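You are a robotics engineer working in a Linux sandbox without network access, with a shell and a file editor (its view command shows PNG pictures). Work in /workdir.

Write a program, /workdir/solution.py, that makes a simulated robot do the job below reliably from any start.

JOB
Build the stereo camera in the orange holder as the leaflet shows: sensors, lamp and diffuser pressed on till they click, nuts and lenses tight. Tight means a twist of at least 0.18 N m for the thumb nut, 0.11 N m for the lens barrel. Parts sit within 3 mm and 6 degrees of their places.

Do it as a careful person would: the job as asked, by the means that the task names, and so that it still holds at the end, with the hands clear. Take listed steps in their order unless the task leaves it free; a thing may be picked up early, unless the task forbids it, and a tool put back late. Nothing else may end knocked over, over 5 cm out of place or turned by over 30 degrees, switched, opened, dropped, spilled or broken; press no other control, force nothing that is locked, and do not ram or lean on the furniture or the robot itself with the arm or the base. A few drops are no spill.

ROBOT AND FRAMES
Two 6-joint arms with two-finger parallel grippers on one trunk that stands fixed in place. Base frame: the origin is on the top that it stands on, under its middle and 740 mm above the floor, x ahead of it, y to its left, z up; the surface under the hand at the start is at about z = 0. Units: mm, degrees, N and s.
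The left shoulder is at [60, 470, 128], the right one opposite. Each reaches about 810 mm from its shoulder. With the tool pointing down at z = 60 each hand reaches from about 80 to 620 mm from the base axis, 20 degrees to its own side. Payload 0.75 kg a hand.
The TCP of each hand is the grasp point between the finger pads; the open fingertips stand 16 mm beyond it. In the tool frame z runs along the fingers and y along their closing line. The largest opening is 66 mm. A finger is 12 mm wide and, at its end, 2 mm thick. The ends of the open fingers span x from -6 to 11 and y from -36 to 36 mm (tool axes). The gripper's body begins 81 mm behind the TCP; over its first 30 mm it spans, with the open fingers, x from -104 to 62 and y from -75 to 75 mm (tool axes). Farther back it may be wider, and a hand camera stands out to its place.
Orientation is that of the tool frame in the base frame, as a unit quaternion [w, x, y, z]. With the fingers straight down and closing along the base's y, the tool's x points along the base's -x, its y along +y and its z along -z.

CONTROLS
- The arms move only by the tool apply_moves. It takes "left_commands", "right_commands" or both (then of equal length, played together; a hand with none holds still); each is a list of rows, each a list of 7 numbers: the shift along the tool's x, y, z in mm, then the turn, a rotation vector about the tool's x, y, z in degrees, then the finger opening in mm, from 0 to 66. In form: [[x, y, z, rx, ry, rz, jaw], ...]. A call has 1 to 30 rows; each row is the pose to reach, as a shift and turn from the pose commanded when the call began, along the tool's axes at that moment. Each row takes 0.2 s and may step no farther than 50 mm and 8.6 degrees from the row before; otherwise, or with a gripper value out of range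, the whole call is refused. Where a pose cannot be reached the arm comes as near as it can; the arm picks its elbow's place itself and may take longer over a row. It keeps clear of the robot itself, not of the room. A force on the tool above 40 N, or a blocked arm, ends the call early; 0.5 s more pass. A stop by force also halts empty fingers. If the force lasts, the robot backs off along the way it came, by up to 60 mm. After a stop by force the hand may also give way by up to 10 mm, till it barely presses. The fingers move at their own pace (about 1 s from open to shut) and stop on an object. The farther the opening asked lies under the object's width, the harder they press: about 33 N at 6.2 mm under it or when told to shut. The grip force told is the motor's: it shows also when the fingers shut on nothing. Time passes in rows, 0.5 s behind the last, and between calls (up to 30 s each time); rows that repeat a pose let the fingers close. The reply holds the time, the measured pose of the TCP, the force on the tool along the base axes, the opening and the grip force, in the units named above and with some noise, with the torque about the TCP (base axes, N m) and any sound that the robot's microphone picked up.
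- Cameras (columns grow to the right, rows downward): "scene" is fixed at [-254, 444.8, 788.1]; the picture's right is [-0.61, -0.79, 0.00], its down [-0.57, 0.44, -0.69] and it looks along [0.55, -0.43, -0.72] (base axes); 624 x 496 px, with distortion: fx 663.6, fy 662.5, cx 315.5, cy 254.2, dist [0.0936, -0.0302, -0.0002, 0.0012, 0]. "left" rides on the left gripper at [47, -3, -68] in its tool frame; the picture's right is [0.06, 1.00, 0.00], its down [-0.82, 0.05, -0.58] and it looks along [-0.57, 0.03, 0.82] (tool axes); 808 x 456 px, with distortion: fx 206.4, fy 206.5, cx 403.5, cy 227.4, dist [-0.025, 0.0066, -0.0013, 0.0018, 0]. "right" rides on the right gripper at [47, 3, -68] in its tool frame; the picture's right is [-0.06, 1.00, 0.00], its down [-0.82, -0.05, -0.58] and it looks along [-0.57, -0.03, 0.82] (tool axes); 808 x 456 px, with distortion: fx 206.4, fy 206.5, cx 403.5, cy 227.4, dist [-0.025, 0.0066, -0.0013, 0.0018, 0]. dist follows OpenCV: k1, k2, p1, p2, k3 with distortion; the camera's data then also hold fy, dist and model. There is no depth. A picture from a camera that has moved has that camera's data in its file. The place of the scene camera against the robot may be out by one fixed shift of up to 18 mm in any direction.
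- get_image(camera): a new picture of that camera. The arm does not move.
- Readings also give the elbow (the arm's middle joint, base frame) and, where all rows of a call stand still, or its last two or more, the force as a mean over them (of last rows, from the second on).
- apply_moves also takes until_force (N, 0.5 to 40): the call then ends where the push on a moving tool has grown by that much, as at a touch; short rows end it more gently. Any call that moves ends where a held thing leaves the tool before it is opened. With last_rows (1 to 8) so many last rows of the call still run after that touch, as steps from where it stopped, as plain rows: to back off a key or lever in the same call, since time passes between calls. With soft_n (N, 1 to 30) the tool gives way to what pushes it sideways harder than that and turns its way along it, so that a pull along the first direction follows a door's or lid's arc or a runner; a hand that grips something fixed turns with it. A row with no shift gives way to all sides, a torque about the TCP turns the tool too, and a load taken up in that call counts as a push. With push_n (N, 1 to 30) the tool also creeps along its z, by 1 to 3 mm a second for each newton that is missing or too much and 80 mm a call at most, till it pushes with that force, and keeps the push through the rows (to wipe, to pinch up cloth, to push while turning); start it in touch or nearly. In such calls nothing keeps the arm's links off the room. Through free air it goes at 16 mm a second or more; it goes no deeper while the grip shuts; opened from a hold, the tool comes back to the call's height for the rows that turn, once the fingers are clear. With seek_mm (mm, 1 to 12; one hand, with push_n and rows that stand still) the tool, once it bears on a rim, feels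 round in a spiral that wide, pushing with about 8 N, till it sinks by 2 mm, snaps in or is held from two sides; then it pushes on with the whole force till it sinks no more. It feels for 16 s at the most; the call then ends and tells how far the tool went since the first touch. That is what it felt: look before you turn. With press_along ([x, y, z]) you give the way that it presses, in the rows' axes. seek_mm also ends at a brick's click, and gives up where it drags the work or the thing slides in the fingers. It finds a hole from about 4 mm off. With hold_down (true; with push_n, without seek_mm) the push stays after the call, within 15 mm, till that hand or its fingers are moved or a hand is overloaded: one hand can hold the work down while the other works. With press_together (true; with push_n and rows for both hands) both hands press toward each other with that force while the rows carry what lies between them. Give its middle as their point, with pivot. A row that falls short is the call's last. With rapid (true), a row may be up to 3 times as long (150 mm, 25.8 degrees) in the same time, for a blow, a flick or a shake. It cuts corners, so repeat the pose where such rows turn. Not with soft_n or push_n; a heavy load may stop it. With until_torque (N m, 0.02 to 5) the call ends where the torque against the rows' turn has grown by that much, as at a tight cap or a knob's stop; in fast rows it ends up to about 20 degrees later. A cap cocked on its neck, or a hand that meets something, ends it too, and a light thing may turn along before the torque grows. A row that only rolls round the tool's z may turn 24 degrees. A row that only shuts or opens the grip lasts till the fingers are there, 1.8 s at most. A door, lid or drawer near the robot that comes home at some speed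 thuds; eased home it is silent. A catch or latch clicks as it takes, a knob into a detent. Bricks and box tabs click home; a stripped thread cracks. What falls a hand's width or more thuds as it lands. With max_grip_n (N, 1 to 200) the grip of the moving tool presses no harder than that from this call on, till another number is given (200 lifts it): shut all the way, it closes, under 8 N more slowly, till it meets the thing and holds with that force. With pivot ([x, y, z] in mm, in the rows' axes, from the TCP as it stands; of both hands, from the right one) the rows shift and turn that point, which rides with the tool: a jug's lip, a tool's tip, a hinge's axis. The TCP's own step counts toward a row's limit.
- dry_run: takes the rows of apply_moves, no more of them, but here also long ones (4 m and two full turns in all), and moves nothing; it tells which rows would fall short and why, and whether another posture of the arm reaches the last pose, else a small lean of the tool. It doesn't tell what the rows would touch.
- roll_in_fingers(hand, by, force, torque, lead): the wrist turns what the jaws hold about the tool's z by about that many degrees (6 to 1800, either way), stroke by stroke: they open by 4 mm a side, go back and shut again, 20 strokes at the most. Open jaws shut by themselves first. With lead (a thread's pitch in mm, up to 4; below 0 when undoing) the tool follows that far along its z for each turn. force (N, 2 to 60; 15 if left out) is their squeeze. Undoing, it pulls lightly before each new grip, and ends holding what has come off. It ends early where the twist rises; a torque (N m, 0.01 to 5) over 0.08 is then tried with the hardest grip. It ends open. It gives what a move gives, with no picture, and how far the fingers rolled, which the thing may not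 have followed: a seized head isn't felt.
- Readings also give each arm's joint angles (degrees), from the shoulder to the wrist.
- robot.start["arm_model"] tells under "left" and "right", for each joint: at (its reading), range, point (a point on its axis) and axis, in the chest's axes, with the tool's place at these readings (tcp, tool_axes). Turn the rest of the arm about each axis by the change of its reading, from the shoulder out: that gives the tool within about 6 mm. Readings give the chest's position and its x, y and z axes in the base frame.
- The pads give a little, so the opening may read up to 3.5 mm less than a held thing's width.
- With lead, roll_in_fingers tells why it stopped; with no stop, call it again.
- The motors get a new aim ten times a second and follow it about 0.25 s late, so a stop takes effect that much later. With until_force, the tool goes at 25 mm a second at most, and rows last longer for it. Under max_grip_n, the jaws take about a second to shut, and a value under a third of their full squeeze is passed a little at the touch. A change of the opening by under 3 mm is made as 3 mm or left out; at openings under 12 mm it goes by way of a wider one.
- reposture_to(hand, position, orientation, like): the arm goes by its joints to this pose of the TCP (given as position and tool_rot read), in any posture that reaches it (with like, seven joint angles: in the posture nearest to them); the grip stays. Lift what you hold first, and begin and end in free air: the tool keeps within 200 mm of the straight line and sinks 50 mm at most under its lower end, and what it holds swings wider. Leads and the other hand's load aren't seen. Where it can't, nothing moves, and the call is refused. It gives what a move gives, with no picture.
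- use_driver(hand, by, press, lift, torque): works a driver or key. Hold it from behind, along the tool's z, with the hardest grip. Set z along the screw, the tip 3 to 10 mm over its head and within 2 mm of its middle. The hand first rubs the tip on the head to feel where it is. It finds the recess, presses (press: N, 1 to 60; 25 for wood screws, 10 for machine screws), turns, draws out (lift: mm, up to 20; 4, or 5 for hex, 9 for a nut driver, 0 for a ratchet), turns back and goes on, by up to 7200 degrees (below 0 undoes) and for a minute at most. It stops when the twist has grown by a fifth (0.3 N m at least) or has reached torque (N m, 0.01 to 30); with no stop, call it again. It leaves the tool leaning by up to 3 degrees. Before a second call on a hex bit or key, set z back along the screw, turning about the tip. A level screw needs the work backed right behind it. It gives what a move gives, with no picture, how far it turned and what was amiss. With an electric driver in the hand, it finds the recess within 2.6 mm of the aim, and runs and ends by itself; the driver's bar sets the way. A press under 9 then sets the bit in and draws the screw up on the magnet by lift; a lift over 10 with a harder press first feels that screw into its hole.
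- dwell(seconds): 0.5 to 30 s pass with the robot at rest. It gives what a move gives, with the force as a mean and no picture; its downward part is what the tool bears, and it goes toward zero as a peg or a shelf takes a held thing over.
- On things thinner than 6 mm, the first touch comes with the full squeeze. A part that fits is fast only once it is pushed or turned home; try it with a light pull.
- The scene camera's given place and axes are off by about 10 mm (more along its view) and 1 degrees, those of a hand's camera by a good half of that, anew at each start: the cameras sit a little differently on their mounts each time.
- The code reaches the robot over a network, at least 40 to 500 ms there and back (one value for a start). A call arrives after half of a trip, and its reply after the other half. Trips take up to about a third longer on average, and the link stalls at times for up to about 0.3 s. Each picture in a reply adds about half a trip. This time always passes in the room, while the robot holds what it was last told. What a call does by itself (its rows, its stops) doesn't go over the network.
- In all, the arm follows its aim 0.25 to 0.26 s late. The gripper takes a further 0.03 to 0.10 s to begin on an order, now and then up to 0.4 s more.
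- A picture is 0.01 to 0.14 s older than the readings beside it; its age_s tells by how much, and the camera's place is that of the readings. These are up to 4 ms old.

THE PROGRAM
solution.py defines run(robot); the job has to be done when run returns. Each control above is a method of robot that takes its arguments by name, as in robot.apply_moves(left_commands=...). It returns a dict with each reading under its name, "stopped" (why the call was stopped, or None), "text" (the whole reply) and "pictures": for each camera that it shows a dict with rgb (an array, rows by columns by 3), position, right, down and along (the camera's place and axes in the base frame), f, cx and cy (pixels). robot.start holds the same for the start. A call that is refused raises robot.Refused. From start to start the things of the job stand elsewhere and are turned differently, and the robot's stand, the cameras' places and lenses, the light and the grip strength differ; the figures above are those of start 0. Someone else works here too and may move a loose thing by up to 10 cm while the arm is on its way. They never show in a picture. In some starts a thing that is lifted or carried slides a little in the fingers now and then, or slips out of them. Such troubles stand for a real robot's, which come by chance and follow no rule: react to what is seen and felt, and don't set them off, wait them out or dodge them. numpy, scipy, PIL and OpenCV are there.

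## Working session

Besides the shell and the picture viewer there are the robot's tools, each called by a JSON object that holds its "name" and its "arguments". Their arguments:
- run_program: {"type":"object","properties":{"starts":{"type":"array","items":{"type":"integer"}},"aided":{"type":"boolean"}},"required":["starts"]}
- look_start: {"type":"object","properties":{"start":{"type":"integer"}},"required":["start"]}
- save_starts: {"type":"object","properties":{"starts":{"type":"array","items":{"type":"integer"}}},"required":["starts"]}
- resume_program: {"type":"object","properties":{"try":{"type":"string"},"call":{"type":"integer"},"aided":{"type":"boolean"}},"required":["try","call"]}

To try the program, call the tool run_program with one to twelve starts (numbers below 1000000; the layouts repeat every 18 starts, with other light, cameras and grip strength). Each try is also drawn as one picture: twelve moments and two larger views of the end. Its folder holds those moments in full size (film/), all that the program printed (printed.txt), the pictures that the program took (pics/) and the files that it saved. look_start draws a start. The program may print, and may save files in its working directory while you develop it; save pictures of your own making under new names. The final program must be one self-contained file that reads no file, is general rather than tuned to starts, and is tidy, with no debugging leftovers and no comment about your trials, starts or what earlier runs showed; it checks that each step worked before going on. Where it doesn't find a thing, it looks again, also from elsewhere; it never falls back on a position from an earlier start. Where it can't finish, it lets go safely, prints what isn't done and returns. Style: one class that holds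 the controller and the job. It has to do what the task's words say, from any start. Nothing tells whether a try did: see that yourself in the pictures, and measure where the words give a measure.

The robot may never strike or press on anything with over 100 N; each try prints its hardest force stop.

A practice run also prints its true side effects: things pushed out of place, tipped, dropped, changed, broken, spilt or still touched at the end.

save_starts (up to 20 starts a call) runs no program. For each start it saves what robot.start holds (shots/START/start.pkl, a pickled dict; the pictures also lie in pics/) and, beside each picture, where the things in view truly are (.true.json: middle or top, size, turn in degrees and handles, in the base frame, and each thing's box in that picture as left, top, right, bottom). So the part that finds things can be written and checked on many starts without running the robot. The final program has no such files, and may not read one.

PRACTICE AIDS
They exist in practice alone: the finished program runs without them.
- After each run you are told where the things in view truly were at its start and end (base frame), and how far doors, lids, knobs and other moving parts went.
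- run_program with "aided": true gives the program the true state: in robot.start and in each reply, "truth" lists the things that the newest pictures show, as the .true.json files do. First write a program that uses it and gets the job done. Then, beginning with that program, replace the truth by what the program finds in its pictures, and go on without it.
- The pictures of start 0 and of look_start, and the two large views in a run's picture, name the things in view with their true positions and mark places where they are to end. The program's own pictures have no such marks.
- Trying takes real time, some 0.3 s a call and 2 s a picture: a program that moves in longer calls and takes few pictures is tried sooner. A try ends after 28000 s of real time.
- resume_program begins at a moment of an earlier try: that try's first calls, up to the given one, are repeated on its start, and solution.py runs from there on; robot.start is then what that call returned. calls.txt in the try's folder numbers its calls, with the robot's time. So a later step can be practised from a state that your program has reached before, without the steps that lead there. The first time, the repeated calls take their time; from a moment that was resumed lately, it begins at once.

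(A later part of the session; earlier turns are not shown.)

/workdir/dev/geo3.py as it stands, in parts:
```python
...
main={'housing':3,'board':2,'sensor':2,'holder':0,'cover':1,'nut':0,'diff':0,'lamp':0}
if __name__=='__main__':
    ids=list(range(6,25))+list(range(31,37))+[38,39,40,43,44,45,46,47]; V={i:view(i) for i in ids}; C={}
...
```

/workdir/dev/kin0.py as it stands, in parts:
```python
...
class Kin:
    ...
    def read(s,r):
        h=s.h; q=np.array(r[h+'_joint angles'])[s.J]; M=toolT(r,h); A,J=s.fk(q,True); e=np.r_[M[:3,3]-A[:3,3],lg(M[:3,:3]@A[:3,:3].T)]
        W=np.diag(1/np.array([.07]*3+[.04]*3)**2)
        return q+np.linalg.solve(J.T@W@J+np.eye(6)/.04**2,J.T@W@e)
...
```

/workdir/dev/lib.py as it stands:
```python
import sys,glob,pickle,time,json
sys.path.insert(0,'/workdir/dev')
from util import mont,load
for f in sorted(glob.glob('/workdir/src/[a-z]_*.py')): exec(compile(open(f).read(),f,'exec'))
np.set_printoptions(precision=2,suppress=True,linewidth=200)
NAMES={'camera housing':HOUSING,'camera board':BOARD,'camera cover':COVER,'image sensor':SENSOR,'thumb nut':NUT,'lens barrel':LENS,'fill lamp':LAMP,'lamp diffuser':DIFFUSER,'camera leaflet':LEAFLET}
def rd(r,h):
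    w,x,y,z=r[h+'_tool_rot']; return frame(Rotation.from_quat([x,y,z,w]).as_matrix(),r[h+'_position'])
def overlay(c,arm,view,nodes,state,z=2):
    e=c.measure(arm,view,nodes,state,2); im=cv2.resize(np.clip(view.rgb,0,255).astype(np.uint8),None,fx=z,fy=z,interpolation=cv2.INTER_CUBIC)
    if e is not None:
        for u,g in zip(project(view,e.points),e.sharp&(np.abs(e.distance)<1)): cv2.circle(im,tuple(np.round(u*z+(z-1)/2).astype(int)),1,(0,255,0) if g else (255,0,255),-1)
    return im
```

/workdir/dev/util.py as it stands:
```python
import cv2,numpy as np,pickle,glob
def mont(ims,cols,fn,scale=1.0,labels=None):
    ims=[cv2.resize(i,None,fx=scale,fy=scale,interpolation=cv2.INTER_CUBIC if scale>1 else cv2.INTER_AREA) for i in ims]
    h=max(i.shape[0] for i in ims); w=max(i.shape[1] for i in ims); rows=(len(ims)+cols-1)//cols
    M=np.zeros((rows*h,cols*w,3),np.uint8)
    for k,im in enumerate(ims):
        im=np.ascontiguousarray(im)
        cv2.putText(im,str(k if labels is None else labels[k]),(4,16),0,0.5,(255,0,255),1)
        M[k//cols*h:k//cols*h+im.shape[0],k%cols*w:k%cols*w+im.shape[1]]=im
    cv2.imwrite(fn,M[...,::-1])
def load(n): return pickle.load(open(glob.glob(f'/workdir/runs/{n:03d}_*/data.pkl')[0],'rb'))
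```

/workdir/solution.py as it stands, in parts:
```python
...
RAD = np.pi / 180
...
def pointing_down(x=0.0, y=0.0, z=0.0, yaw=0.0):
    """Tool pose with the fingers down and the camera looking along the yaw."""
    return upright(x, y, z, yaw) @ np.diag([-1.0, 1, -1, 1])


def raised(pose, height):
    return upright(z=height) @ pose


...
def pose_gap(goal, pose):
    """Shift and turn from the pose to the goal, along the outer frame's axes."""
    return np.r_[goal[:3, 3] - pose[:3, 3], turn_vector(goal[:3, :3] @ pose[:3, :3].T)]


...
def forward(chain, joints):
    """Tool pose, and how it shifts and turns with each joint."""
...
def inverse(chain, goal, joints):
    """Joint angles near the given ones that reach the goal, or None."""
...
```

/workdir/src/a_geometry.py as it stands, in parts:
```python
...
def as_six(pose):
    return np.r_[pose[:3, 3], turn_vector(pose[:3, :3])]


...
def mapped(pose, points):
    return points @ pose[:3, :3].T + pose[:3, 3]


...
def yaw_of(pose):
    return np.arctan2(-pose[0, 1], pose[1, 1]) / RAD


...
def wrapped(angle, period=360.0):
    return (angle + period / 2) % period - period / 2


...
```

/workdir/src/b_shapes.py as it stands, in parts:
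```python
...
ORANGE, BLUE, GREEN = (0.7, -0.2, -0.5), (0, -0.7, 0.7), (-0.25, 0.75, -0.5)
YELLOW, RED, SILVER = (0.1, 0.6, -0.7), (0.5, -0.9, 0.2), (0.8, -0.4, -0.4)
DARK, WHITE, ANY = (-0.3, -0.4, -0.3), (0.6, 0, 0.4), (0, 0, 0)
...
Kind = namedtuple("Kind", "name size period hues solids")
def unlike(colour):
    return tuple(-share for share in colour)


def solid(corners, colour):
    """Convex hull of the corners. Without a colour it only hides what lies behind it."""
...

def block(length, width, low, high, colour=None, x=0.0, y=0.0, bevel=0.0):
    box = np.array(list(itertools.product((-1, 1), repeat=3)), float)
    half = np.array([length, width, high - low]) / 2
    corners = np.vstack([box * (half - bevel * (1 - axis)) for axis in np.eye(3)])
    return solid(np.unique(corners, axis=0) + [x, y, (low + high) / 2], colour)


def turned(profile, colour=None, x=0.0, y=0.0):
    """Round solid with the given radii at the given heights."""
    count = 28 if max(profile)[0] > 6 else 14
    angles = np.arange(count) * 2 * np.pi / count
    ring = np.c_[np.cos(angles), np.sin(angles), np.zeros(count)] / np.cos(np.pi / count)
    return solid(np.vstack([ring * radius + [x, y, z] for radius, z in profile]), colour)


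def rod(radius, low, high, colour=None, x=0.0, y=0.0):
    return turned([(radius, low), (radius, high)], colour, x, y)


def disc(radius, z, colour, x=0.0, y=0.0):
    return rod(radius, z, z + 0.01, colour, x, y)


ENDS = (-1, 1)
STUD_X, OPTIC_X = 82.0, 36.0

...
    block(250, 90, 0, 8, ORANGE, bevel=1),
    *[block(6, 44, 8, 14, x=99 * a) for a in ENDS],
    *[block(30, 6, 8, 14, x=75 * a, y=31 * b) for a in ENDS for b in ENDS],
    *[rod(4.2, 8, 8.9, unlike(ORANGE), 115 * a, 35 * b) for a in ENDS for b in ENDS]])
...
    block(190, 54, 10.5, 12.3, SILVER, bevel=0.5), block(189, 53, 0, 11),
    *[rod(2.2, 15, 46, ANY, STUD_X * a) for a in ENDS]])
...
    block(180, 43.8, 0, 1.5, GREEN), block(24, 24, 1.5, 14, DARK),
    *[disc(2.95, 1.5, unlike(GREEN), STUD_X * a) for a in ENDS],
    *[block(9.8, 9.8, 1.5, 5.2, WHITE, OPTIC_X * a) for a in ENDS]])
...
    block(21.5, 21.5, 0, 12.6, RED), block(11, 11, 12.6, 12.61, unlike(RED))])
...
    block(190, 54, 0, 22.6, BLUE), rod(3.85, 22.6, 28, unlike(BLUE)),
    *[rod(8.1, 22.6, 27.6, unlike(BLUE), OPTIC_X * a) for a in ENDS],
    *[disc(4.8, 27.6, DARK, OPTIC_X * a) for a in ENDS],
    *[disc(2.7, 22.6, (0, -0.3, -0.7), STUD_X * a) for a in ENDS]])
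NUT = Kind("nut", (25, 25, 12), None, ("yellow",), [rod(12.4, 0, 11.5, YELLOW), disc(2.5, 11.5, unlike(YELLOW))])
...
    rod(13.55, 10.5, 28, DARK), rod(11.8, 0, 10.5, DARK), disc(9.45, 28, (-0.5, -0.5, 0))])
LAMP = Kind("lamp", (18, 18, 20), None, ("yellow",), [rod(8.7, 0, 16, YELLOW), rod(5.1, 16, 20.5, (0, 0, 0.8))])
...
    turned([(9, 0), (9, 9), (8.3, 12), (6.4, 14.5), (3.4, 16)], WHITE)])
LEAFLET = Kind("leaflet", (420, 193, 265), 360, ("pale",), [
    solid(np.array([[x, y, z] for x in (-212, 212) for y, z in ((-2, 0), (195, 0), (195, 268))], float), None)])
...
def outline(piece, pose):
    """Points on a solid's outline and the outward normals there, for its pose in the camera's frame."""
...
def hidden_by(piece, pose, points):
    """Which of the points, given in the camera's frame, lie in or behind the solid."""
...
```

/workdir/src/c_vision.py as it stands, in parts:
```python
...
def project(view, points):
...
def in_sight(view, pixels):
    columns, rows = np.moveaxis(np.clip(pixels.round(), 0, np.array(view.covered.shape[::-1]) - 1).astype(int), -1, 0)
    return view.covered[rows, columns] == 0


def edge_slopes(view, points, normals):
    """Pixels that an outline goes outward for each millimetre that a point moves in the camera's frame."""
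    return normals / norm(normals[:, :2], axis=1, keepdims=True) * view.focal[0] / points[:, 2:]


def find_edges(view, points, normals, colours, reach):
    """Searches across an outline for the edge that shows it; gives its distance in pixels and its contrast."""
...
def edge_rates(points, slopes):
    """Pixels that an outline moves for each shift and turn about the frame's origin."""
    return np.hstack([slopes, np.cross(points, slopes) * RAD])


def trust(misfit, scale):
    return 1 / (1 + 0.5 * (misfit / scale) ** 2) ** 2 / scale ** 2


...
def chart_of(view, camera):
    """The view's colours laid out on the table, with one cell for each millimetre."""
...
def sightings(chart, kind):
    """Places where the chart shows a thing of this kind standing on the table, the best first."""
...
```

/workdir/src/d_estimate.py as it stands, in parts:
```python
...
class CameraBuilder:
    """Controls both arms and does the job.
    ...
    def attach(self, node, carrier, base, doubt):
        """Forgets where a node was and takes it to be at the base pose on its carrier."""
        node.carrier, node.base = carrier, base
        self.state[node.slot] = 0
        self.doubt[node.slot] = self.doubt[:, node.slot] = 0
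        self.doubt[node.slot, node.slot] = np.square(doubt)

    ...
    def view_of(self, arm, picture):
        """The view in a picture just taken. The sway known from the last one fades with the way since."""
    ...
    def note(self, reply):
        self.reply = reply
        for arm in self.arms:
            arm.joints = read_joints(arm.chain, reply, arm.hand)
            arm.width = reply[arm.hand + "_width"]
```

View /workdir/v/b.png

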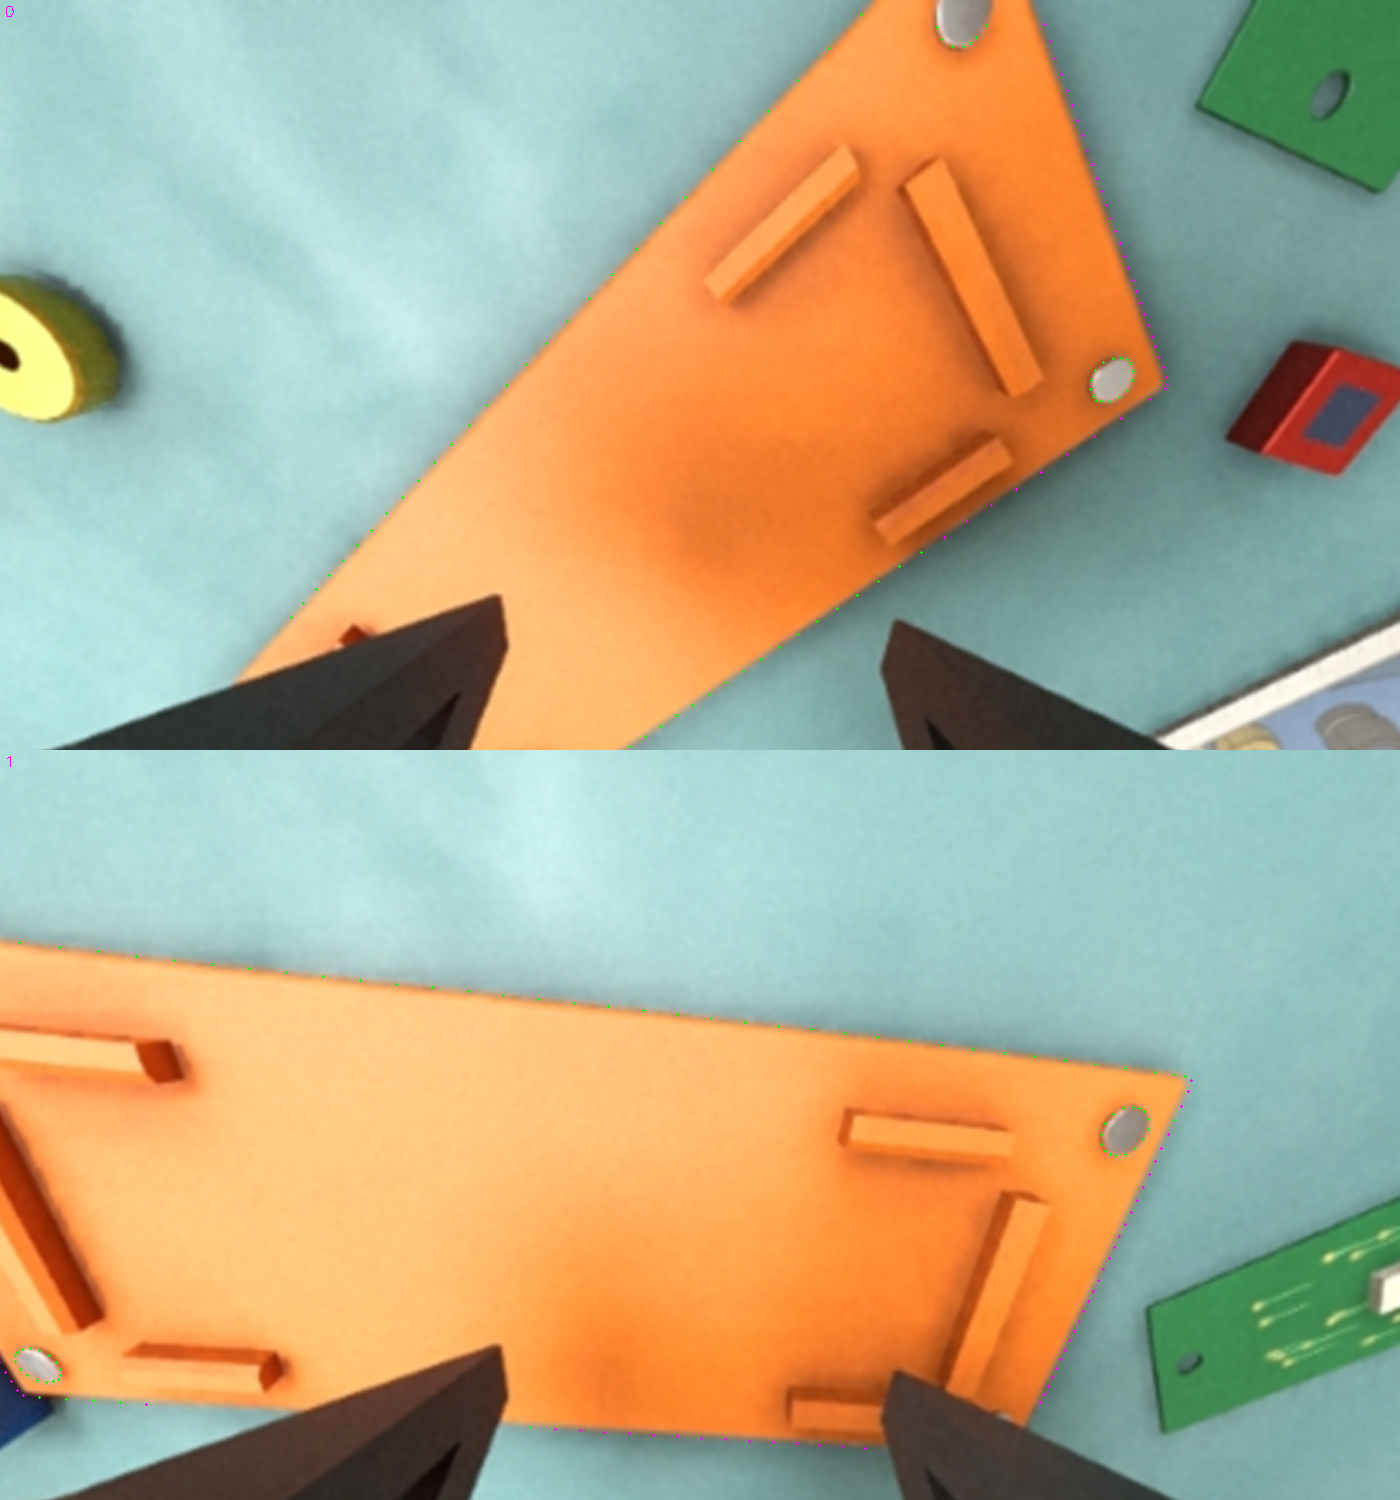

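```bash
cd /workdir; python3 - <<'E'
s=open('src/b_shapes.py').read()
a=s.index('def block'); b=s.index('def turned')
s=s[:a]+'''def block(length, width, low, high, colour=None, x=0.0, y=0.0, rounding=0.0):
    signs = np.array(list(itertools.product((-1, 1), repeat=3)), float)
    half = np.array([length, width, high - low]) / 2 - rounding
    ways = np.vstack([np.eye(3), (1 - np.eye(3)) / np.sqrt(2)])
    corners = np.vstack([signs * (half + rounding * way) for way in ways])
    return solid(np.unique(corners, axis=0) + [x, y, (low + high) / 2], colour)


'''+s[b:]
s=s.replace('bevel=','rounding=')
open('src/b_shapes.py','w').write(s)
E
cat > dev/shapefit.py <<'E'
"""Refines every number in the kinds' definitions that is marked in FREE, from logged fits."""
from lib import *
import re,copy
TEMPLATE='''HOLDER = Kind("holder", (250, 90, 8), 180, ("orange",), [
    block(250, {hW}, 0, {hH}, ORANGE, rounding={hr}),
    *[block(6, 44, 8, 14, x=99 * a) for a in ENDS],
    *[block(30, 6, 8, 14, x=75 * a, y=31 * b) for a in ENDS for b in ENDS],
    *[rod({hsr}, 8, {hsz}, unlike(ORANGE), {hsx} * a, {hsy} * b) for a in ENDS for b in ENDS]])
HOUSING = Kind("housing", (190, 54, 12), 180, ("pale", "grey"), [
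    block({gL}, {gW}, 9.5, {gH}, SILVER, rounding=1), block(188, 52, 0, 10),
    *[turned([({gsr}, 14), ({gsr}, {gsz} - 1), ({gsr} - 0.7, {gsz})], ANY, STUD_X * a) for a in ENDS]])
BOARD = Kind("board", (180, 44, 2), 180, ("green",), [
    block({bL}, {bW}, 0, {bH}, GREEN), block({bsl}, {bsw}, {bH}, {bsz}, DARK),
    *[disc({bhr}, {bH}, unlike(GREEN), {bhx} * a) for a in ENDS],
    *[block({bpw}, {bpw}, {bH}, {bpz}, WHITE, {bpx} * a) for a in ENDS]])
SENSOR = Kind("sensor", (22, 22, 13), 90, ("red",), [
    block({sW}, {sW}, 0, {sH}, RED), block({sc}, {sc}, {sH}, {sH} + 0.01, unlike(RED))])
COVER = Kind("cover", (190, 54, 23), 180, ("blue",), [
    block({cL}, {cW}, 0, {cH}, BLUE), rod({cpr}, {cH}, {cpz}, unlike(BLUE)),
    *[rod({cbr}, {cH}, {cbz}, unlike(BLUE), {cbx} * a) for a in ENDS],
    *[disc({cbi}, {cbz}, DARK, {cbx} * a) for a in ENDS],
    *[disc({chr}, {cH}, (0, -0.3, -0.7), {chx} * a) for a in ENDS]])
NUT = Kind("nut", (25, 25, 12), None, ("yellow",), [rod({nr}, 0, {nH}, YELLOW), disc({ni}, {nH}, unlike(YELLOW))])
LENS = Kind("lens", (27, 27, 28), None, ("dark",), [
    rod({lr}, {lz}, {lH}, DARK), rod({lr2}, 0, {lz}, DARK), disc({li}, {lH}, (-0.5, -0.5, 0))])
LAMP = Kind("lamp", (18, 18, 20), None, ("yellow",), [rod({ar}, 0, {aH}, YELLOW), rod({ar2}, {aH}, {aH2}, (0, 0, 0.8))])
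DIFFUSER = Kind("diffuser", (18, 18, 16), None, ("white", "pale"), [
    turned([({dr}, 0), ({dr}, {dz1}), ({dr2}, 12), ({dr3}, 14.5), ({dr4}, {dH})], WHITE)])
'''
G0=dict(hW=90,hH=8,hr=2,hsr=4.2,hsz=8.9,hsx=115,hsy=35,gL=190,gW=54,gH=12.5,gsr=2.3,gsz=47,bL=180,bW=43.8,bH=1.5,bsl=24,bsw=24,bsz=14.5,bhr=2.95,bhx=82,bpw=9.8,bpz=5.2,bpx=36,
 sW=21.5,sH=12.8,sc=11,cL=190,cW=54,cH=22.6,cpr=3.85,cpz=29,cbr=8.1,cbz=27.6,cbx=36,cbi=4.8,chr=2.7,chx=82,nr=12.4,nH=12,ni=2.5,lr=13.55,lz=10.5,lH=28,lr2=11.8,li=9.45,ar=8.7,aH=16,ar2=5.1,aH2=21,dr=9,dz1=9,dr2=8.3,dr3=6.4,dr4=3.4,dH=16)
def kinds(G):
    env=dict(globals()); exec(TEMPLATE.format(**G),env); return {k.name:k for k in env.values() if isinstance(k,Kind)}
def refine(G,records,c,tight={},slack=(.4,.2)):
    """records: (view, [(name, pose in camera)...])"""
    keys=list(G); K=kinds(G); KD={k:kinds({**G,k:G[k]+.02}) for k in keys}; n=len(keys); H=np.zeros((n,n)); b=np.zeros(n); res={}
    cor=lambda p:np.vstack([p.starts,p.ends])
    for view,items in records:
        for name,pose in items:
            rows=[];ds=[];ws=[];gs=[]
            for j,piece in enumerate(K[name].solids):
                if not piece.colour: continue
                P,N=outline(piece,pose); ok=(P[:,2]>15)&(np.abs(P[:,0])<2.1*P[:,2])&in_sight(view,project(view,P))&(norm(P,axis=1)<260)
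                for n2,p2 in items:
                    for q in K[n2].solids: ok[ok]=~hidden_by(q,p2,P[ok])
                if ok.sum()<3: continue
                P,N=P[ok],N[ok]; sl=edge_slopes(view,P,N); d,st=find_edges(view,P,N,np.tile(np.float32(piece.colour),(len(P),1)),2.5); nl=sl@pose[:3,:3]; h0=(nl@cor(piece).T).max(1)
                J=np.stack([((nl@cor(KD[k][name].solids[j]).T).max(1)-h0)/.02 if k[0]==PRE[name] else 0*h0 for k in keys],1)
                rows.append(np.hstack([J,edge_rates(P-pose[:3,3],sl)])); ds.append(d); ws.append((st>5)*min(.6,10/len(P))); res.setdefault((name,j if j<1 or name in('sensor','nut','lens','lamp') else piece.colour),[]).append(np.where(st>5,d,9))
            if not rows: continue
            A=np.vstack(rows); d=np.hstack(ds); w=np.hstack(ws)*trust(d,.6); M=A.T@(A*w[:,None]); g=A.T@(w*d)
            S=inv(M[n:,n:]+np.diag(1/np.repeat(slack,3)**2)); H+=M[:n,:n]-M[:n,n:]@S@M[n:,:n]; b+=g[:n]-M[:n,n:]@S@g[n:]
    pr=np.array([1/tight.get(k,1.)**2 for k in keys]); step=np.linalg.solve(H+np.diag(pr),b+pr*np.array([G0[k]-G[k] for k in keys]))
    return {k:round(G[k]+s,2) for k,s in zip(keys,step)},dict(zip(keys,np.sqrt(np.diag(inv(H+np.diag(pr)))))),{k:np.hstack(v) for k,v in res.items()}
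PRE=dict(holder='h',housing='g',board='b',sensor='s',cover='c',nut='n',lens='l',lamp='a',diffuser='d')
def write(G):
    s=open('/workdir/src/b_shapes.py').read(); a=s.index('HOLDER = Kind'); b=s.index('LEAFLET = Kind')
    open('/workdir/src/b_shapes.py','w').write(s[:a]+TEMPLATE.format(**{k:f'{round(v,1):g}' for k,v in G.items()})+s[b:])
if __name__=='__main__':
    D=load(4); S=D['shots']; KIND=dict(housing=0,board=1,sensor=2,cover=4,nut=5,lens=7,lamp=9,diff=10); G=dict(G0)
    for it in range(5):
        c=CameraBuilder(SimpleNamespace(start=D['start'])); K=kinds(G); rec=[]; sup=[]
        for i in [20,21,22,23,24,12,13,14,15,16,17,18,19,11,6,7,8,9,10,45,46,47,*range(31,43)]:
            s=S[i]; arm=c.arms[s['cam']=='right']; c.note(s['read']); v=c.view_of(arm,s); node=c.holder if s['tag']=='holder' else c.parts[KIND[s['tag']]]; st=None
            if node.base is None or i==45:
                f=sightings(chart_of(v,c.pose(arm.camera)),node.kind); f=sorted([x for x in f if x.score>.6],key=lambda x:norm(x.pose[:2,3]-c.pose(arm.tool)[:2,3]))
                if i==45: st=c.state.copy(); g=as_six(inv(node.base)@f[0].pose); st[node.slot]=[g[0],g[1],0,0,0,wrapped(g[5],180)]
                else: c.attach(node,None,f[0].pose,STANDING_DOUBT); node.kind=K[node.kind.name]
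            nodes=[node]+[n for n in [c.holder]+c.parts if n.base is not None and n is not node and norm(c.pose(n)[:2,3]-c.pose(arm.tool)[:2,3])<250]
            F=c.fit(arm,v,nodes,c.state.copy() if st is None else st); c.state,c.doubt=F.state,F.doubt; sup.append(F.support[0])
            rec.append((v,[(n.kind.name,inv(c.pose(arm.camera))@c.pose(n)) for n,q in zip(nodes,F.support) if q>.4]))
        G,sd,res=refine(G,rec,c,dict(sH=.3,nH=.3,lH=.3,gsz=.5,cpz=.5)); print(it,np.array(sup))
    print(', '.join(f'{k}={G[k]}({sd[k]:.1f})' for k in G)); print(*[f'{k[0]}{k[1]} {np.median(v[v<9]):.2f}/{np.median(np.abs(v)):.2f}' for k,v in res.items()],sep='; '); write(G); pickle.dump(G,open('/workdir/dev/G.pkl','wb'))
E
cd dev; time python3 shapefit.py 2>&1 | tail -5
```

```text
2 [0.96 1.   0.96 1.   0.99 0.9  0.9  0.95 0.95 0.91 0.87 0.98 0.87 0.83 0.83 0.57 0.76 0.8  0.81 0.99 0.86 0.89 0.93 0.94 0.92 0.9  0.86 0.99 0.92 0.98 1.   1.   1.   0.93]
3 [0.96 1.   0.97 1.   0.98 0.9  0.89 0.95 0.95 0.92 0.87 0.98 0.85 0.84 0.83 0.56 0.75 0.82 0.83 0.99 0.86 0.91 0.93 0.94 0.92 0.9  0.86 0.99 0.96 0.96 0.97 1.   0.94 0.93]
4 [0.96 1.   0.98 1.   0.98 0.9  0.89 0.95 0.95 0.92 0.87 0.98 0.87 0.85 0.85 0.56 0.79 0.82 0.81 0.99 0.87 0.94 0.93 0.94 0.91 0.91 0.87 0.99 0.92 0.98 1.   1.   0.96 0.93]
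hW=89.81(0.1), hH=6.46(0.2), hr=0.61(0.2), hsr=4.14(0.0), hsz=8.63(0.1), hsx=115.15(0.1), hsy=35.07(0.0), gL=189.6(0.6), gW=53.88(0.2), gH=12.74(0.5), gsr=2.08(0.1), gsz=46.26(0.3), bL=180.15(0.2), bW=43.84(0.1), bH=0.66(0.1), bsl=23.88(0.2), bsw=23.83(0.2), bsz=13.85(0.2), bhr=2.93(0.0), bhx=82.14(0.1), bpw=9.85(0.1), bpz=4.83(0.2), bpx=36.15(0.1), sW=21.12(0.2), sH=12.67(0.2), sc=10.94(0.1), cL=189.91(0.4), cW=54.06(0.1), cH=22.7(0.2), cpr=3.8(0.1), cpz=28.08(0.4), cbr=8.0(0.0), cbz=27.6(0.2), cbx=36.08(0.1), cbi=4.76(0.0), chr=2.69(0.0), chx=81.93(0.2), nr=12.19(0.1), nH=11.8(0.2), ni=2.56(0.1), lr=13.6(0.1), lz=11.14(0.6), lH=28.0(0.3), lr2=11.95(0.2), li=9.31(0.1), ar=8.7(1.0), aH=16.0(1.0), ar2=5.1(1.0), aH2=21.0(1.0), dr=9.04(0.1), dz1=9.34(0.8), dr2=8.53(0.2), dr3=7.05(0.4), dr4=3.4(1.0), dH=16.0(1.0)
holder0 0.05/0.24; holder(-0.7, 0.2, 0.5) -0.04/0.23; board0 0.00/0.19; board(-0.3, -0.4, -0.3) -0.02/0.24; board(0.25, -0.75, 0.5) -0.03/0.18; board(0.6, 0, 0.4) -0.07/0.26; sensor0 -0.07/0.25; sensor1 0.02/0.21; housing0 -0.09/0.34; housing(0, 0, 0) -0.19/0.53; cover0 -0.03/0.15; cover(0, 0.7, -0.7) -0.03/0.28; cover(-0.3, -0.4, -0.3) -0.03/0.13; cover(0, -0.3, -0.7) -0.02/0.13; nut0 -0.07/0.34; nut1 -0.06/0.19; diffuser0 0.03/0.13; lens0 -0.09/0.41; lens2 0.01/0.16; lens1 0.02/0.07
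real	0m20.763s
user	0m29.461s
sys	0m0.470s
```

```bash
cd /workdir; cat > dev/exp6.py <<'E'

import pickle,time,os
np.set_printoptions(precision=2,suppress=True,linewidth=200)
def run(robot):
    c=CameraBuilder(robot); arm=c.arms[0]; rng=np.random.default_rng(0); log=[]
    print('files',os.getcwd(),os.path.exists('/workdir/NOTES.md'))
    def call(name,**k):
        r=getattr(robot,name)(**k); c.note(r); return r
    def fk(q): return forward(arm.chain,q)[0]
    def play(qs,**k):
        r=call('apply_moves',left_commands=[[*map(float,as_six(inv(arm.aim)@fk(q))),40.] for q in qs],**k); arm.aim=fk(qs[-1]); return r
    def sync(M):
        q=inverse(arm.chain,M,arm.joints); x,y,z,w=Rotation.from_matrix(M[:3,:3]).as_quat(); t=c.reply['time_s']; t0=time.time()
        r=call('reposture_to',hand='left',position=list(map(float,M[:3,3])),orientation=[w,x,y,z],like=list(map(float,np.insert(q,2,0)))); arm.aim=M
        print('sync',round(r['time_s']-t,1),round(time.time()-t0,1),arm.joints-q,r['stopped']); return q
    A=np.array([.75,3,-1.5,1,-1.2,1.2]); B=np.array([.2,1.25,.5,.37,.37,.37])
    def dither(q,n=12): play([q]+[q+A*(-1)**j*(1-.8*j/n) for j in range(n)]+[q]); return arm.joints-q
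    for P in((340,20,90),(230,250,70),(420,120,70)):
        q0=sync(pointing_down(*P,-20)); print('dither',dither(q0),dither(q0)); 
        def test(name,f,dz):
            out=[]
            for rep in range(3):
                q=inverse(arm.chain,pointing_down(*(np.array(P)+rng.normal(size=3)*3),-20),q0); sag=dither(q); qa=arm.joints.copy(); qb=inverse(arm.chain,raised(fk(qa),-dz),qa)
                if name=='arc': qb=qa+np.eye(6)[1]*dz/norm(fk(qa)[:2,3]-[60,470])/RAD
                f(q,qb-qa); e=pose_gap(fk(arm.joints),fk(qb)); out.append(e); log.append((name,dz,qa,qb,arm.joints.copy(),sag))
                if name=='push': sync(fk(q))
            print(name,dz,'|',*[np.r_[o[:3],o[5]].round(1) for o in out],'q',(arm.joints-qb).round(2))
        lin=lambda d,n:[d*(i+1)/n for i in range(n)]
        ff=lambda d:B*np.sign(d)*(np.abs(d)>.03)
        test('plain',lambda q,d:play([q+x for x in lin(d,5)]),20)
        test('ff',lambda q,d:play([q+x+ff(d) for x in lin(d,5)]+[q+d+ff(d)]*2+[q+d]),20)
        test('ff',lambda q,d:play([q+x+ff(d) for x in lin(d,4)]+[q+d+ff(d)]*2+[q+d]),6)
        test('arc',lambda q,d:play([q+x+ff(d) for x in lin(d,4)]+[q+d+ff(d)]*2+[q+d]),8)
        for k in(.35,.55):
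            test(f'dith{k}',lambda q,d:play([q+x+A*k*(-1)**i for i,x in enumerate(lin(d,10)+[d]*4)]+[q+d]),20)
        test('push',lambda q,d:play([q]*5,push_n=4),20)
    pickle.dump(log,open('data.pkl','wb'))
E
cat src/[a-z]_*.py dev/exp6.py > solution.py
```

```text
(no output)
```

{"name": "run_program", "arguments": {"starts": [0,21]}}

```text
start 0: the program ran to its end; ended at 451 s after 144 calls; force stops 0; side effects: none; picture: runs/008_start0/film.png
truly, at the start (base frame, mm): camera housing middle [132.0, 188.0, 24.0], turned -130.0 degrees; camera board middle [311.0, 212.0, 8.0], turned -56.0 degrees; camera cover middle [376.0, -246.0, 15.0], turned -85.0 degrees; image sensor middle [412.0, 130.0, 7.0], turned 37.0 degrees; thumb nut middle [227.0, -75.0, 6.0], turned -1.0 degrees; lens barrel middle [178.0, -365.0, 14.0], turned 51.0 degrees; image sensor middle [462.0, 266.0, 7.0], turned 33.0 degrees; thumb nut middle [227.0, -468.0, 6.0], turned -120.0 degrees; lens barrel middle [415.0, -78.0, 14.0], turned -175.0 degrees; fill lamp middle [462.0, -1.0, 11.0], turned 164.0 degrees; lamp diffuser middle [206.0, -128.0, 8.0], turned -179.0 degrees; camera leaflet middle [589.0, -20.0, 133.0], turned -90.0 degrees
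truly, at the end (base frame, mm): camera housing middle [132.0, 188.0, 24.0], turned -130.0 degrees; camera board middle [311.0, 212.0, 8.0], turned -56.0 degrees; camera cover middle [376.0, -246.0, 15.0], turned -85.0 degrees; image sensor middle [412.0, 130.0, 7.0], turned 37.0 degrees; thumb nut middle [227.0, -75.0, 6.0], turned -1.0 degrees; lens barrel middle [178.0, -365.0, 14.0], turned 51.0 degrees; image sensor middle [462.0, 266.0, 7.0], turned 33.0 degrees; thumb nut middle [227.0, -468.0, 6.0], turned -120.0 degrees; lens barrel middle [415.0, -78.0, 14.0], turned -175.0 degrees; fill lamp middle [462.0, -1.0, 11.0], turned 164.0 degrees; lamp diffuser middle [206.0, -128.0, 8.0], turned -179.0 degrees; camera leaflet middle [589.0, -20.0, 133.0], turned -90.0 degrees
.06  1.71  0.52  0.14 -0.1  -0.07] None
sync 1.1 0.7 [-0.02  1.66  0.96 -0.04 -0.29 -0.05] None
sync 1.2 1.1 [ 0.04  1.75  0.64 -0.04 -0.12  0.13] None
push 20 | [ 0.6 -0.4 11.2  0. ] [ 1.  -1.8 13.8 -0. ] [ 1.  -2.1 13.4  0.1] q [ 0.   -0.85 -1.97  0.11  2.77  0.04]
sync 2.6 1.6 [ 0.19  1.61 -0.32 -0.07  0.5   0.19] None
dither [0.06 0.84 0.28 0.07 0.18 0.04] [ 0.17  0.7   0.46 -0.15 -0.06  0.36]
plain 20 | [ 1.3 -1.9  5.7  0.1] [ 2.2 -2.9  5.4  0.1] [ 2.1 -2.9  5.8 -0.1] q [-0.08 -0.76 -0.53  0.16  0.28 -0.25]
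ff 20 | [-0.2  0.1 -2.6 -0. ] [-0.9  1.4 -2.3  0.1] [-1.   0.  -1.2  0.1] q [ 0.22  0.33 -0.08 -0.12  0.2   0.36]
ff 6 | [-0.8  1.2 -1.9  0. ] [-0.8  0.3 -2.9  0.1] [-0.4 -0.1 -2.2 -0. ] q [-0.01  0.37  0.08  0.15 -0.23 -0.1 ]
arc 8 | [-1.  -0.5 -0.8  0.1] [-0.2  0.6 -2.6 -0. ] [ 0.   0.3 -2.9 -0. ] q [-0.06  0.63 -0.02  0.01 -0.13 -0.09]
dith0.35 20 | [ 0.1  0.6  2.1 -0.3] [ 1.1 -1.5  2.5  0.2] [ 1.2 -0.7  2.3 -0. ] q [ 0.01 -0.36 -0.14 -0.23  0.04  0.13]
dith0.55 20 | [ 0.6 -0.9  0.8  0. ] [ 1.4  0.2  0.5 -0.2] [ 1.3 -0.6  1.1 -0.1] q [ 0.07 -0.03 -0.22 -0.33  0.06  0.18]
sync 1.2 0.7 [-0.13  1.16  0.65  0.15 -0.12 -0.14] None
sync 1.3 0.9 [ 0.05  1.    0.71 -0.19 -0.28  0.21] None
sync 1.2 0.6 [ 0.16  0.98  0.62 -0.18 -0.19  0.28] None
push 20 | [ 2.3 -2.7 17.1 -0. ] [ 1.9 -2.6 17.3  0. ] [ 1.8 -2.1 17.2 -0. ] q [ 0.01 -2.4  -1.5  -0.06  4.21 -0.04]
sync 2.2 1.2 [ 0.18  0.15  0.93 -0.1  -0.26  0.17] None
dither [-0.04  1.52  0.27  0.03 -0.02  0.05] [ 0.03  1.88  0.16 -0.12  0.22  0.05]
plain 20 | [ 3.  -3.1 13.7  0. ] [ 2.5 -2.4 12.8  0. ] [ 3.  -3.4 13.4  0.1] q [ 0.03 -1.11 -0.77  0.04  0.35  0.11]
ff 20 | [ 0.2  0.1  0.6 -0. ] [ 0.3 -1.3  0.9  0.1] [ 0.5 -0.5  1.4 -0. ] q [ 0.03 -0.17  0.01 -0.08 -0.14  0.03]
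ff 6 | [-0.4 -0.8  1.  -0. ] [ 0.9 -0.7  2.1  0. ] [-0.1 -0.4  0.7 -0. ] q [-0.02 -0.04 -0.08  0.15  0.08 -0.08]
arc 8 | [ 0.6 -0.4  2.6  0.1] [ 0.5 -0.2  1.6  0. ] [-0.7 -0.1  2.6  0. ] q [ 0.03 -0.27 -0.03  0.1   0.28  0.  ]
dith0.35 20 | [ 1.9 -1.5  9.1  0.1] [ 2.3 -1.3  9.   0.1] [ 0.5 -0.4  7.4 -0.1] q [-0.07 -0.97  0.22  0.15 -0.1  -0.22]
dith0.55 20 | [ 1.2  1.2  5.8 -0. ] [0.7 1.1 4.4 0.1] [ 1.4  0.5  3.7 -0.1] q [-0.16 -0.43  0.02  0.03 -0.03 -0.3 ]
sync 1.2 0.5 [ 0.01  1.77  0.45 -0.06  0.03  0.08] None
sync 1.2 0.5 [-0.04  1.56  0.79  0.1  -0.32  0.12] None
sync 1.2 0.6 [-0.02  1.56  0.71 -0.05 -0.15  0.09] None
push 20 | [ 1.2 -1.6 14.7  0. ] [ 2.2 -2.  16.7  0. ] [ 2.5 -2.2 16.5 -0. ] q [ 0.01 -1.42 -1.48 -0.01  2.7   0.01]

start 21: the program ran to its end; ended at 397 s after 144 calls; force stops 0; side effects: none; picture: runs/008_start21/film.png
truly, at the start (base frame, mm): camera housing middle [200.0, 130.0, 24.0], turned 120.0 degrees; camera board middle [407.0, 347.0, 8.0], turned 76.0 degrees; camera cover middle [568.0, -343.0, 15.0], turned 161.0 degrees; image sensor middle [309.0, -12.0, 7.0], turned -111.0 degrees; thumb nut middle [195.0, -48.0, 6.0], turned 89.0 degrees; lens barrel middle [390.0, -172.0, 14.0], turned 3.0 degrees; image sensor middle [557.0, 274.0, 7.0], turned -71.0 degrees; thumb nut middle [332.0, -137.0, 6.0], turned -129.0 degrees; lens barrel middle [155.0, -314.0, 14.0], turned -89.0 degrees; fill lamp middle [315.0, -404.0, 11.0], turned 146.0 degrees; lamp diffuser middle [361.0, -287.0, 8.0], turned 33.0 degrees; camera leaflet middle [639.0, -20.0, 133.0], turned -90.0 degrees
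truly, at the end (base frame, mm): camera housing middle [200.0, 130.0, 24.0], turned 120.0 degrees; camera board middle [407.0, 347.0, 8.0], turned 76.0 degrees; camera cover middle [568.0, -343.0, 15.0], turned 161.0 degrees; image sensor middle [309.0, -12.0, 7.0], turned -111.0 degrees; thumb nut middle [195.0, -48.0, 6.0], turned 89.0 degrees; lens barrel middle [390.0, -172.0, 14.0], turned 3.0 degrees; image sensor middle [557.0, 274.0, 7.0], turned -71.0 degrees; thumb nut middle [332.0, -137.0, 6.0], turned -129.0 degrees; lens barrel middle [155.0, -314.0, 14.0], turned -89.0 degrees; fill lamp middle [315.0, -404.0, 11.0], turned 146.0 degrees; lamp diffuser middle [361.0, -287.0, 8.0], turned 33.0 degrees; camera leaflet middle [639.0, -20.0, 133.0], turned -90.0 degrees
 1.1  -0.02 -0.49  0.18] None
sync 0.9 0.9 [-0.06  1.6   1.26  0.12 -0.74 -0.09] None
sync 0.9 0.4 [-0.18  1.86  0.86 -0.02 -0.18 -0.14] None
push 20 | [ 0.8 -0.5 11.7  0. ] [ 0.7 -0.9 12.3  0. ] [ 0.4 -0.5 12.1  0. ] q [-0.   -0.91 -1.88 -0.01  2.95  0.  ]
sync 2.2 2.2 [ 0.2   1.63 -0.36 -0.04  0.47  0.17] None
dither [ 0.08  0.62  0.42  0.05 -0.11  0.04] [ 0.09  0.62  0.59 -0.15 -0.31  0.15]
plain 20 | [ 1.7 -2.1  6.2  0.1] [ 2.6 -3.1  6.3  0. ] [ 2.6 -3.3  5.4  0. ] q [-0.03 -0.51 -0.72 -0.01  0.37 -0.02]
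ff 20 | [ 0.9  0.2 -2.5  0.1] [-1.   0.6 -2.5  0. ] [-0.3  0.6 -2.7  0. ] q [-0.03  0.39  0.2   0.02 -0.37 -0.02]
ff 6 | [-1.4  2.  -1.6  0. ] [-0.4  0.5 -2.7 -0. ] [-1.4  1.4 -2.1 -0.1] q [ 0.04  0.27  0.18  0.02  0.14 -0.05]
arc 8 | [-0.9  0.4 -2.8  0. ] [-0.6  0.3 -1.8  0. ] [-0.9  0.3 -1.   0. ] q [ 0.07  0.25 -0.03  0.09  0.2   0.06]
dith0.35 20 | [ 0.2 -1.5  2.5 -0.1] [-0.3 -1.1  1.2  0.1] [ 0.9 -1.7  1.5 -0.1] q [ 0.1  -0.22 -0.12 -0.06 -0.21  0.06]
dith0.55 20 | [ 0.   1.1  1.2 -0. ] [ 0.2  0.2  2.1 -0. ] [ 0.7 -1.6  1.2 -0.1] q [ 0.15 -0.08 -0.19 -0.11 -0.09  0.1 ]
sync 0.8 0.5 [-0.12  0.98  0.72 -0.04 -0.18 -0.1 ] None
sync 0.8 0.8 [-0.09  1.11  0.4   0.05 -0.26 -0.09] None
sync 0.8 0.4 [-0.08  0.77  0.84 -0.05 -0.56 -0.09] None
push 20 | [ 1.3 -1.5 16.5 -0. ] [ 2.6 -3.3 17.9  0. ] [ 1.6 -2.  16.6 -0. ] q [-0.01 -2.31 -1.34 -0.01  3.8  -0.  ]
sync 1.9 1.1 [ 0.17  0.13  1.16  0.03 -0.54  0.14] None
dither [-0.02  1.65  0.31 -0.17 -0.01 -0.03] [ 0.02  1.54  0.45 -0.28  0.04  0.06]
plain 20 | [ 1.8 -2.3 13.4  0.1] [ 2.8 -3.2 13.9 -0. ] [ 2.4 -2.5 11.7  0.1] q [ 0.   -1.05 -0.53  0.03  0.25  0.05]
ff 20 | [ 1.3 -1.4  4.1  0.1] [-1.3 -0.7  0.7  0.1] [ 0.1  0.5  1.1 -0. ] q [-0.01 -0.1  -0.04 -0.1   0.19  0.01]
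ff 6 | [ 0.  -0.7 -0.1 -0. ] [ 0.1 -0.6  2.7 -0. ] [ 0.2 -0.7  1.2  0. ] q [ 0.   -0.11 -0.06  0.11 -0.04 -0.02]
arc 8 | [-0.7 -0.   2.8  0.1] [ 0.2 -0.8  0.9  0. ] [ 0.6 -1.1  1.2  0. ] q [ 0.01 -0.13 -0.03  0.09 -0.24 -0.01]
dith0.35 20 | [ 1.9 -2.1  9.3  0.1] [ 2.9 -1.1  8.9 -0.1] [ 2.7 -2.7  8.8 -0.1] q [-0.01 -0.66 -0.63  0.04  0.14 -0.17]
dith0.55 20 | [ 1.3 -0.8  3.9  0. ] [-0.4 -0.1  3.6 -0. ] [ 1.2 -0.5  9.2 -0. ] q [-0.05 -0.98 -0.11 -0.03  0.27 -0.07]
sync 0.8 0.5 [-0.01  1.62  1.04  0.02 -0.41 -0.05] None
sync 0.8 0.5 [-0.12  1.58  1.   -0.11 -0.41 -0.06] None
sync 0.8 0.6 [ 0.13  1.64  0.84 -0.11 -0.18  0.1 ] None
push 20 | [ 2.9 -2.5 17.6 -0.1] [ 0.7 -0.9 13.5  0. ] [ 1.  -0.8 15.1  0. ] q [-0.01 -1.35 -1.14  0.02  2.89  0.04]
```

```bash
cd /workdir; head -4 runs/008_start0/printed.txt; head -5 runs/008_start0/calls.txt | cut -c1-200; python3 - <<'E'
import pickle,json,glob,numpy as np
for s in range(18):
    T={}
    for f in glob.glob(f'shots/{s}/pics/*.true.json'):
        for t in json.load(open(f))['things']: T[(t['name'].split()[-1][:4] if 'lens' not in t['name'] else 'lens',int(t['centre'][0]),int(t['centre'][1]))]=int(t['yaw'])
    print(s,*[f'{k[0]}({k[1]},{k[2]}'+(f',{v})' if k[0] in('leaf','hous','cove','boar') else ')') for k,v in sorted(T.items())])
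E
```

```text
files /workdir/runs/008_start0 True
sync 1.7 1.0 [-0.09  0.23  0.87 -0.02  0.3   0.24] None
dither [ 0.03  1.9   0.22 -0.07  0.2   0.03] [-0.04  1.64  0.78  0.05  0.14  0.05]
plain 20 | [ 1.3 -1.9 10.9 -0. ] [ 1.1 -1.9 11.3  0. ] [ 1.4 -1.8 12.  -0. ] q [-0.03 -0.97 -0.6   0.01  0.5  -0.06]
1 1.7 s reposture_to
2 5.8 s apply_moves
3 9.6 s apply_moves
4 13.4 s apply_moves
5 15.4 s apply_moves
0 boar(311,212,-56) cove(376,-246,-85) diff(206,-128) hous(132,188,-130) lamp(462,-1) leaf(589,-20,-90) lens(178,-365) lens(415,-78) nut(227,-468) nut(227,-75) sens(412,130) sens(462,266)
1 boar(339,405,-62) cove(477,-189,112) diff(229,-26) hous(47,264,-12) lamp(237,-108) leaf(534,234,-94) lens(155,132) lens(259,-265) nut(247,87) nut(275,280) sens(277,192) sens(510,521)
2 boar(448,355,4) cove(403,-389,142) diff(268,-323) hous(101,276,-92) lamp(378,-214) leaf(571,-40,-90) lens(172,-97) lens(251,12) nut(130,-203) nut(165,-152) sens(259,91) sens(374,163)
3 boar(407,347,76) cove(568,-343,161) diff(361,-287) hous(200,130,120) lamp(315,-404) leaf(639,-20,-90) lens(155,-314) lens(390,-172) nut(195,-48) nut(332,-137) sens(309,-12) sens(557,274)
4 boar(333,371,-85) cove(404,-260,9) diff(357,-103) hous(62,276,69) lamp(413,-12) leaf(543,179,-91) lens(175,63) lens(183,-131) nut(127,-80) nut(235,-301) sens(239,282) sens(400,469)
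5 boar(381,1,101) cove(412,-238,-86) diff(202,-329) hous(180,341,-16) lamp(252,-234) leaf(536,140,-90) lens(212,-400) lens(338,-132) nut(270,-108) nut(329,-203) sens(152,216) sens(289,192)
6 boar(312,215,-123) cove(497,-325,175) diff(271,-172) hous(96,197,67) lamp(275,-129) leaf(570,-8,-91) lens(237,-223) lens(445,-398) nut(300,-338) nut(423,8) sens(504,268) sens(529,357)
7 boar(358,399,-126) cove(235,-4,133) diff(465,-321) hous(199,208,-115) lamp(436,-102) leaf(628,68,-92) lens(153,-223) nut(321,159) nut(399,-46) sens(512,444) sens(578,352)
8 boar(403,432,8) cove(535,-363,-63) diff(209,-177) hous(186,291,-11) lamp(335,-66) leaf(614,7,-86) lens(317,-157) lens(465,-23) nut(333,-360) nut(437,-181) sens(281,202) sens(327,70)
9 boar(51,205,54) cove(274,-191,-123) diff(145,-257) hous(322,379,-61) lamp(124,80) leaf(539,130,-90) lens(113,-89) lens(232,92) nut(47,-162) nut(179,51) sens(219,166) sens(470,519)
10 boar(152,-36,-175) cove(389,-233,-88) diff(319,-164) hous(120,219,-133) lamp(171,-227) leaf(539,30,-90) lens(255,-209) lens(302,-354) nut(289,-290) nut(364,45) sens(272,345) sens(389,219)
11 boar(260,427,112) cove(391,-186,-157) diff(155,-8) hous(83,328,-173) lamp(4,-150) leaf(464,134,-93) lens(140,63) lens(174,-226) nut(239,-272) nut(267,-29) sens(150,159) sens(375,469)
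12 boar(391,309,44) cove(555,-321,-23) diff(386,-178) hous(269,44,96) lamp(374,-326) leaf(612,43,-92) lens(178,-246) lens(461,-73) nut(149,-57) nut(235,-439) sens(161,125) sens(473,83)
13 boar(153,69,40) cove(344,-206,83) diff(202,-101) hous(477,365,36) lamp(201,-275) leaf(529,33,-94) lens(80,-120) lens(423,-265) nut(357,7) nut(407,-353) sens(106,276) sens(180,188)
14 boar(235,359,16) cove(330,-23,97) diff(343,-228) hous(45,179,-89) leaf(489,-20,-90) lens(137,-355) lens(231,-475) nut(178,-34) nut(268,-199) sens(230,189) sens(312,108)
15 boar(208,363,64) cove(485,-253,-56) diff(329,-378) hous(-4,281,67) lamp(166,-9) leaf(502,132,-99) lens(126,-280) lens(374,-246) nut(137,71) nut(198,74) sens(347,115) sens(474,427)
16 boar(210,78,-14) cove(393,-333,58) diff(473,-144) hous(200,381,90) lamp(309,-79) leaf(640,34,-91) lens(188,-44) lens(468,-19) nut(248,-303) nut(454,100) sens(459,367) sens(521,381)
17 boar(374,335,93) cove(596,-324,-85) diff(100,-257) hous(215,257,147) lamp(169,-24) leaf(617,49,-91) lens(446,-156) lens(475,-368) nut(248,2) nut(314,-81) sens(253,115) sens(443,268)
```

```bash
cd /workdir; cat > dev/t_hold.py <<'E'
from lib import *
for s in range(18):
    st=pickle.load(open(f'/workdir/shots/{s}/start.pkl','rb')); c=CameraBuilder(SimpleNamespace(start=st)); P=[]
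    for arm in c.arms:
        f=sightings(chart_of(c.view_of(arm,st['pictures'][arm.hand]),c.pose(arm.camera)),HOLDER)
        if f: P.append(f[0])
    p=max(P,key=lambda f:f.score).pose
    R=[[int(norm(mapped(p,np.array([x,0,0]))[:2]-[60,y])) for y in(470,-470)] for x in(-82,-36,0,36,82)]
    print(s,[round(f.score,2) for f in P],p[:2,3].round(),round(yaw_of(p)),R)
E
cd dev; python3 t_hold.py
```

```text
0 [np.float64(0.97), np.float64(0.98)] [361. -25.] 88 [[649, 469], [609, 506], [579, 536], [549, 567], [512, 607]]
1 [np.float64(0.97), np.float64(0.97)] [339. 123.] 92 [[513, 583], [474, 623], [445, 655], [416, 687], [382, 729]]
2 [np.float64(0.93), np.float64(0.99)] [336. -24.] 91 [[638, 457], [597, 494], [565, 524], [534, 555], [494, 595]]
3 [np.float64(0.97), np.float64(0.97)] [389. -18.] 89 [[657, 494], [618, 529], [588, 558], [559, 588], [523, 627]]
4 [np.float64(0.91), np.float64(0.99)] [286.  76.] 91 [[527, 517], [486, 558], [454, 591], [422, 624], [384, 667]]
5 [np.float64(0.95), np.float64(0.98)] [286.  22.] 91 [[576, 468], [534, 508], [502, 541], [469, 573], [429, 616]]
6 [np.float64(0.98), np.float64(0.95)] [348. -24.] 88 [[642, 462], [602, 500], [571, 531], [541, 562], [503, 602]]
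7 [np.float64(0.95), np.float64(0.92)] [400. 117.] 92 [[553, 609], [517, 647], [490, 677], [464, 708], [432, 748]]
8 [np.float64(0.96), np.float64(0.91)] [399.  25.] 90 [[626, 534], [588, 570], [559, 599], [531, 629], [496, 668]]
9 [np.float64(0.94), np.float64(0.92)] [299. 130.] 90 [[485, 570], [445, 612], [415, 645], [386, 679], [351, 722]]
10 [np.float64(0.57), np.float64(0.97)] [298.  36.] 86 [[565, 483], [525, 525], [495, 559], [465, 593], [428, 636]]
11 [np.float64(0.97)] [248. 131.] 86 [[459, 550], [418, 594], [387, 629], [358, 664], [321, 709]]
12 [np.float64(0.98), np.float64(0.96)] [393. -16.] 93 [[660, 501], [620, 535], [589, 562], [558, 591], [521, 628]]
13 [np.float64(0.98), np.float64(0.96)] [291.  42.] 91 [[560, 488], [518, 529], [486, 561], [454, 594], [415, 636]]
14 [np.float64(0.74), np.float64(0.72)] [264.  -8.] 90 [[596, 431], [553, 472], [519, 505], [486, 538], [445, 580]]
15 [np.float64(0.98)] [288.  75.] 93 [[530, 518], [488, 558], [455, 590], [424, 623], [384, 665]]
16 [np.float64(0.88), np.float64(0.96)] [391.  44.] 94 [[609, 548], [569, 582], [539, 611], [509, 640], [473, 678]]
17 [np.float64(0.96), np.float64(0.95)] [370.  24.] 92 [[613, 517], [573, 553], [543, 583], [513, 613], [476, 652]]
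```

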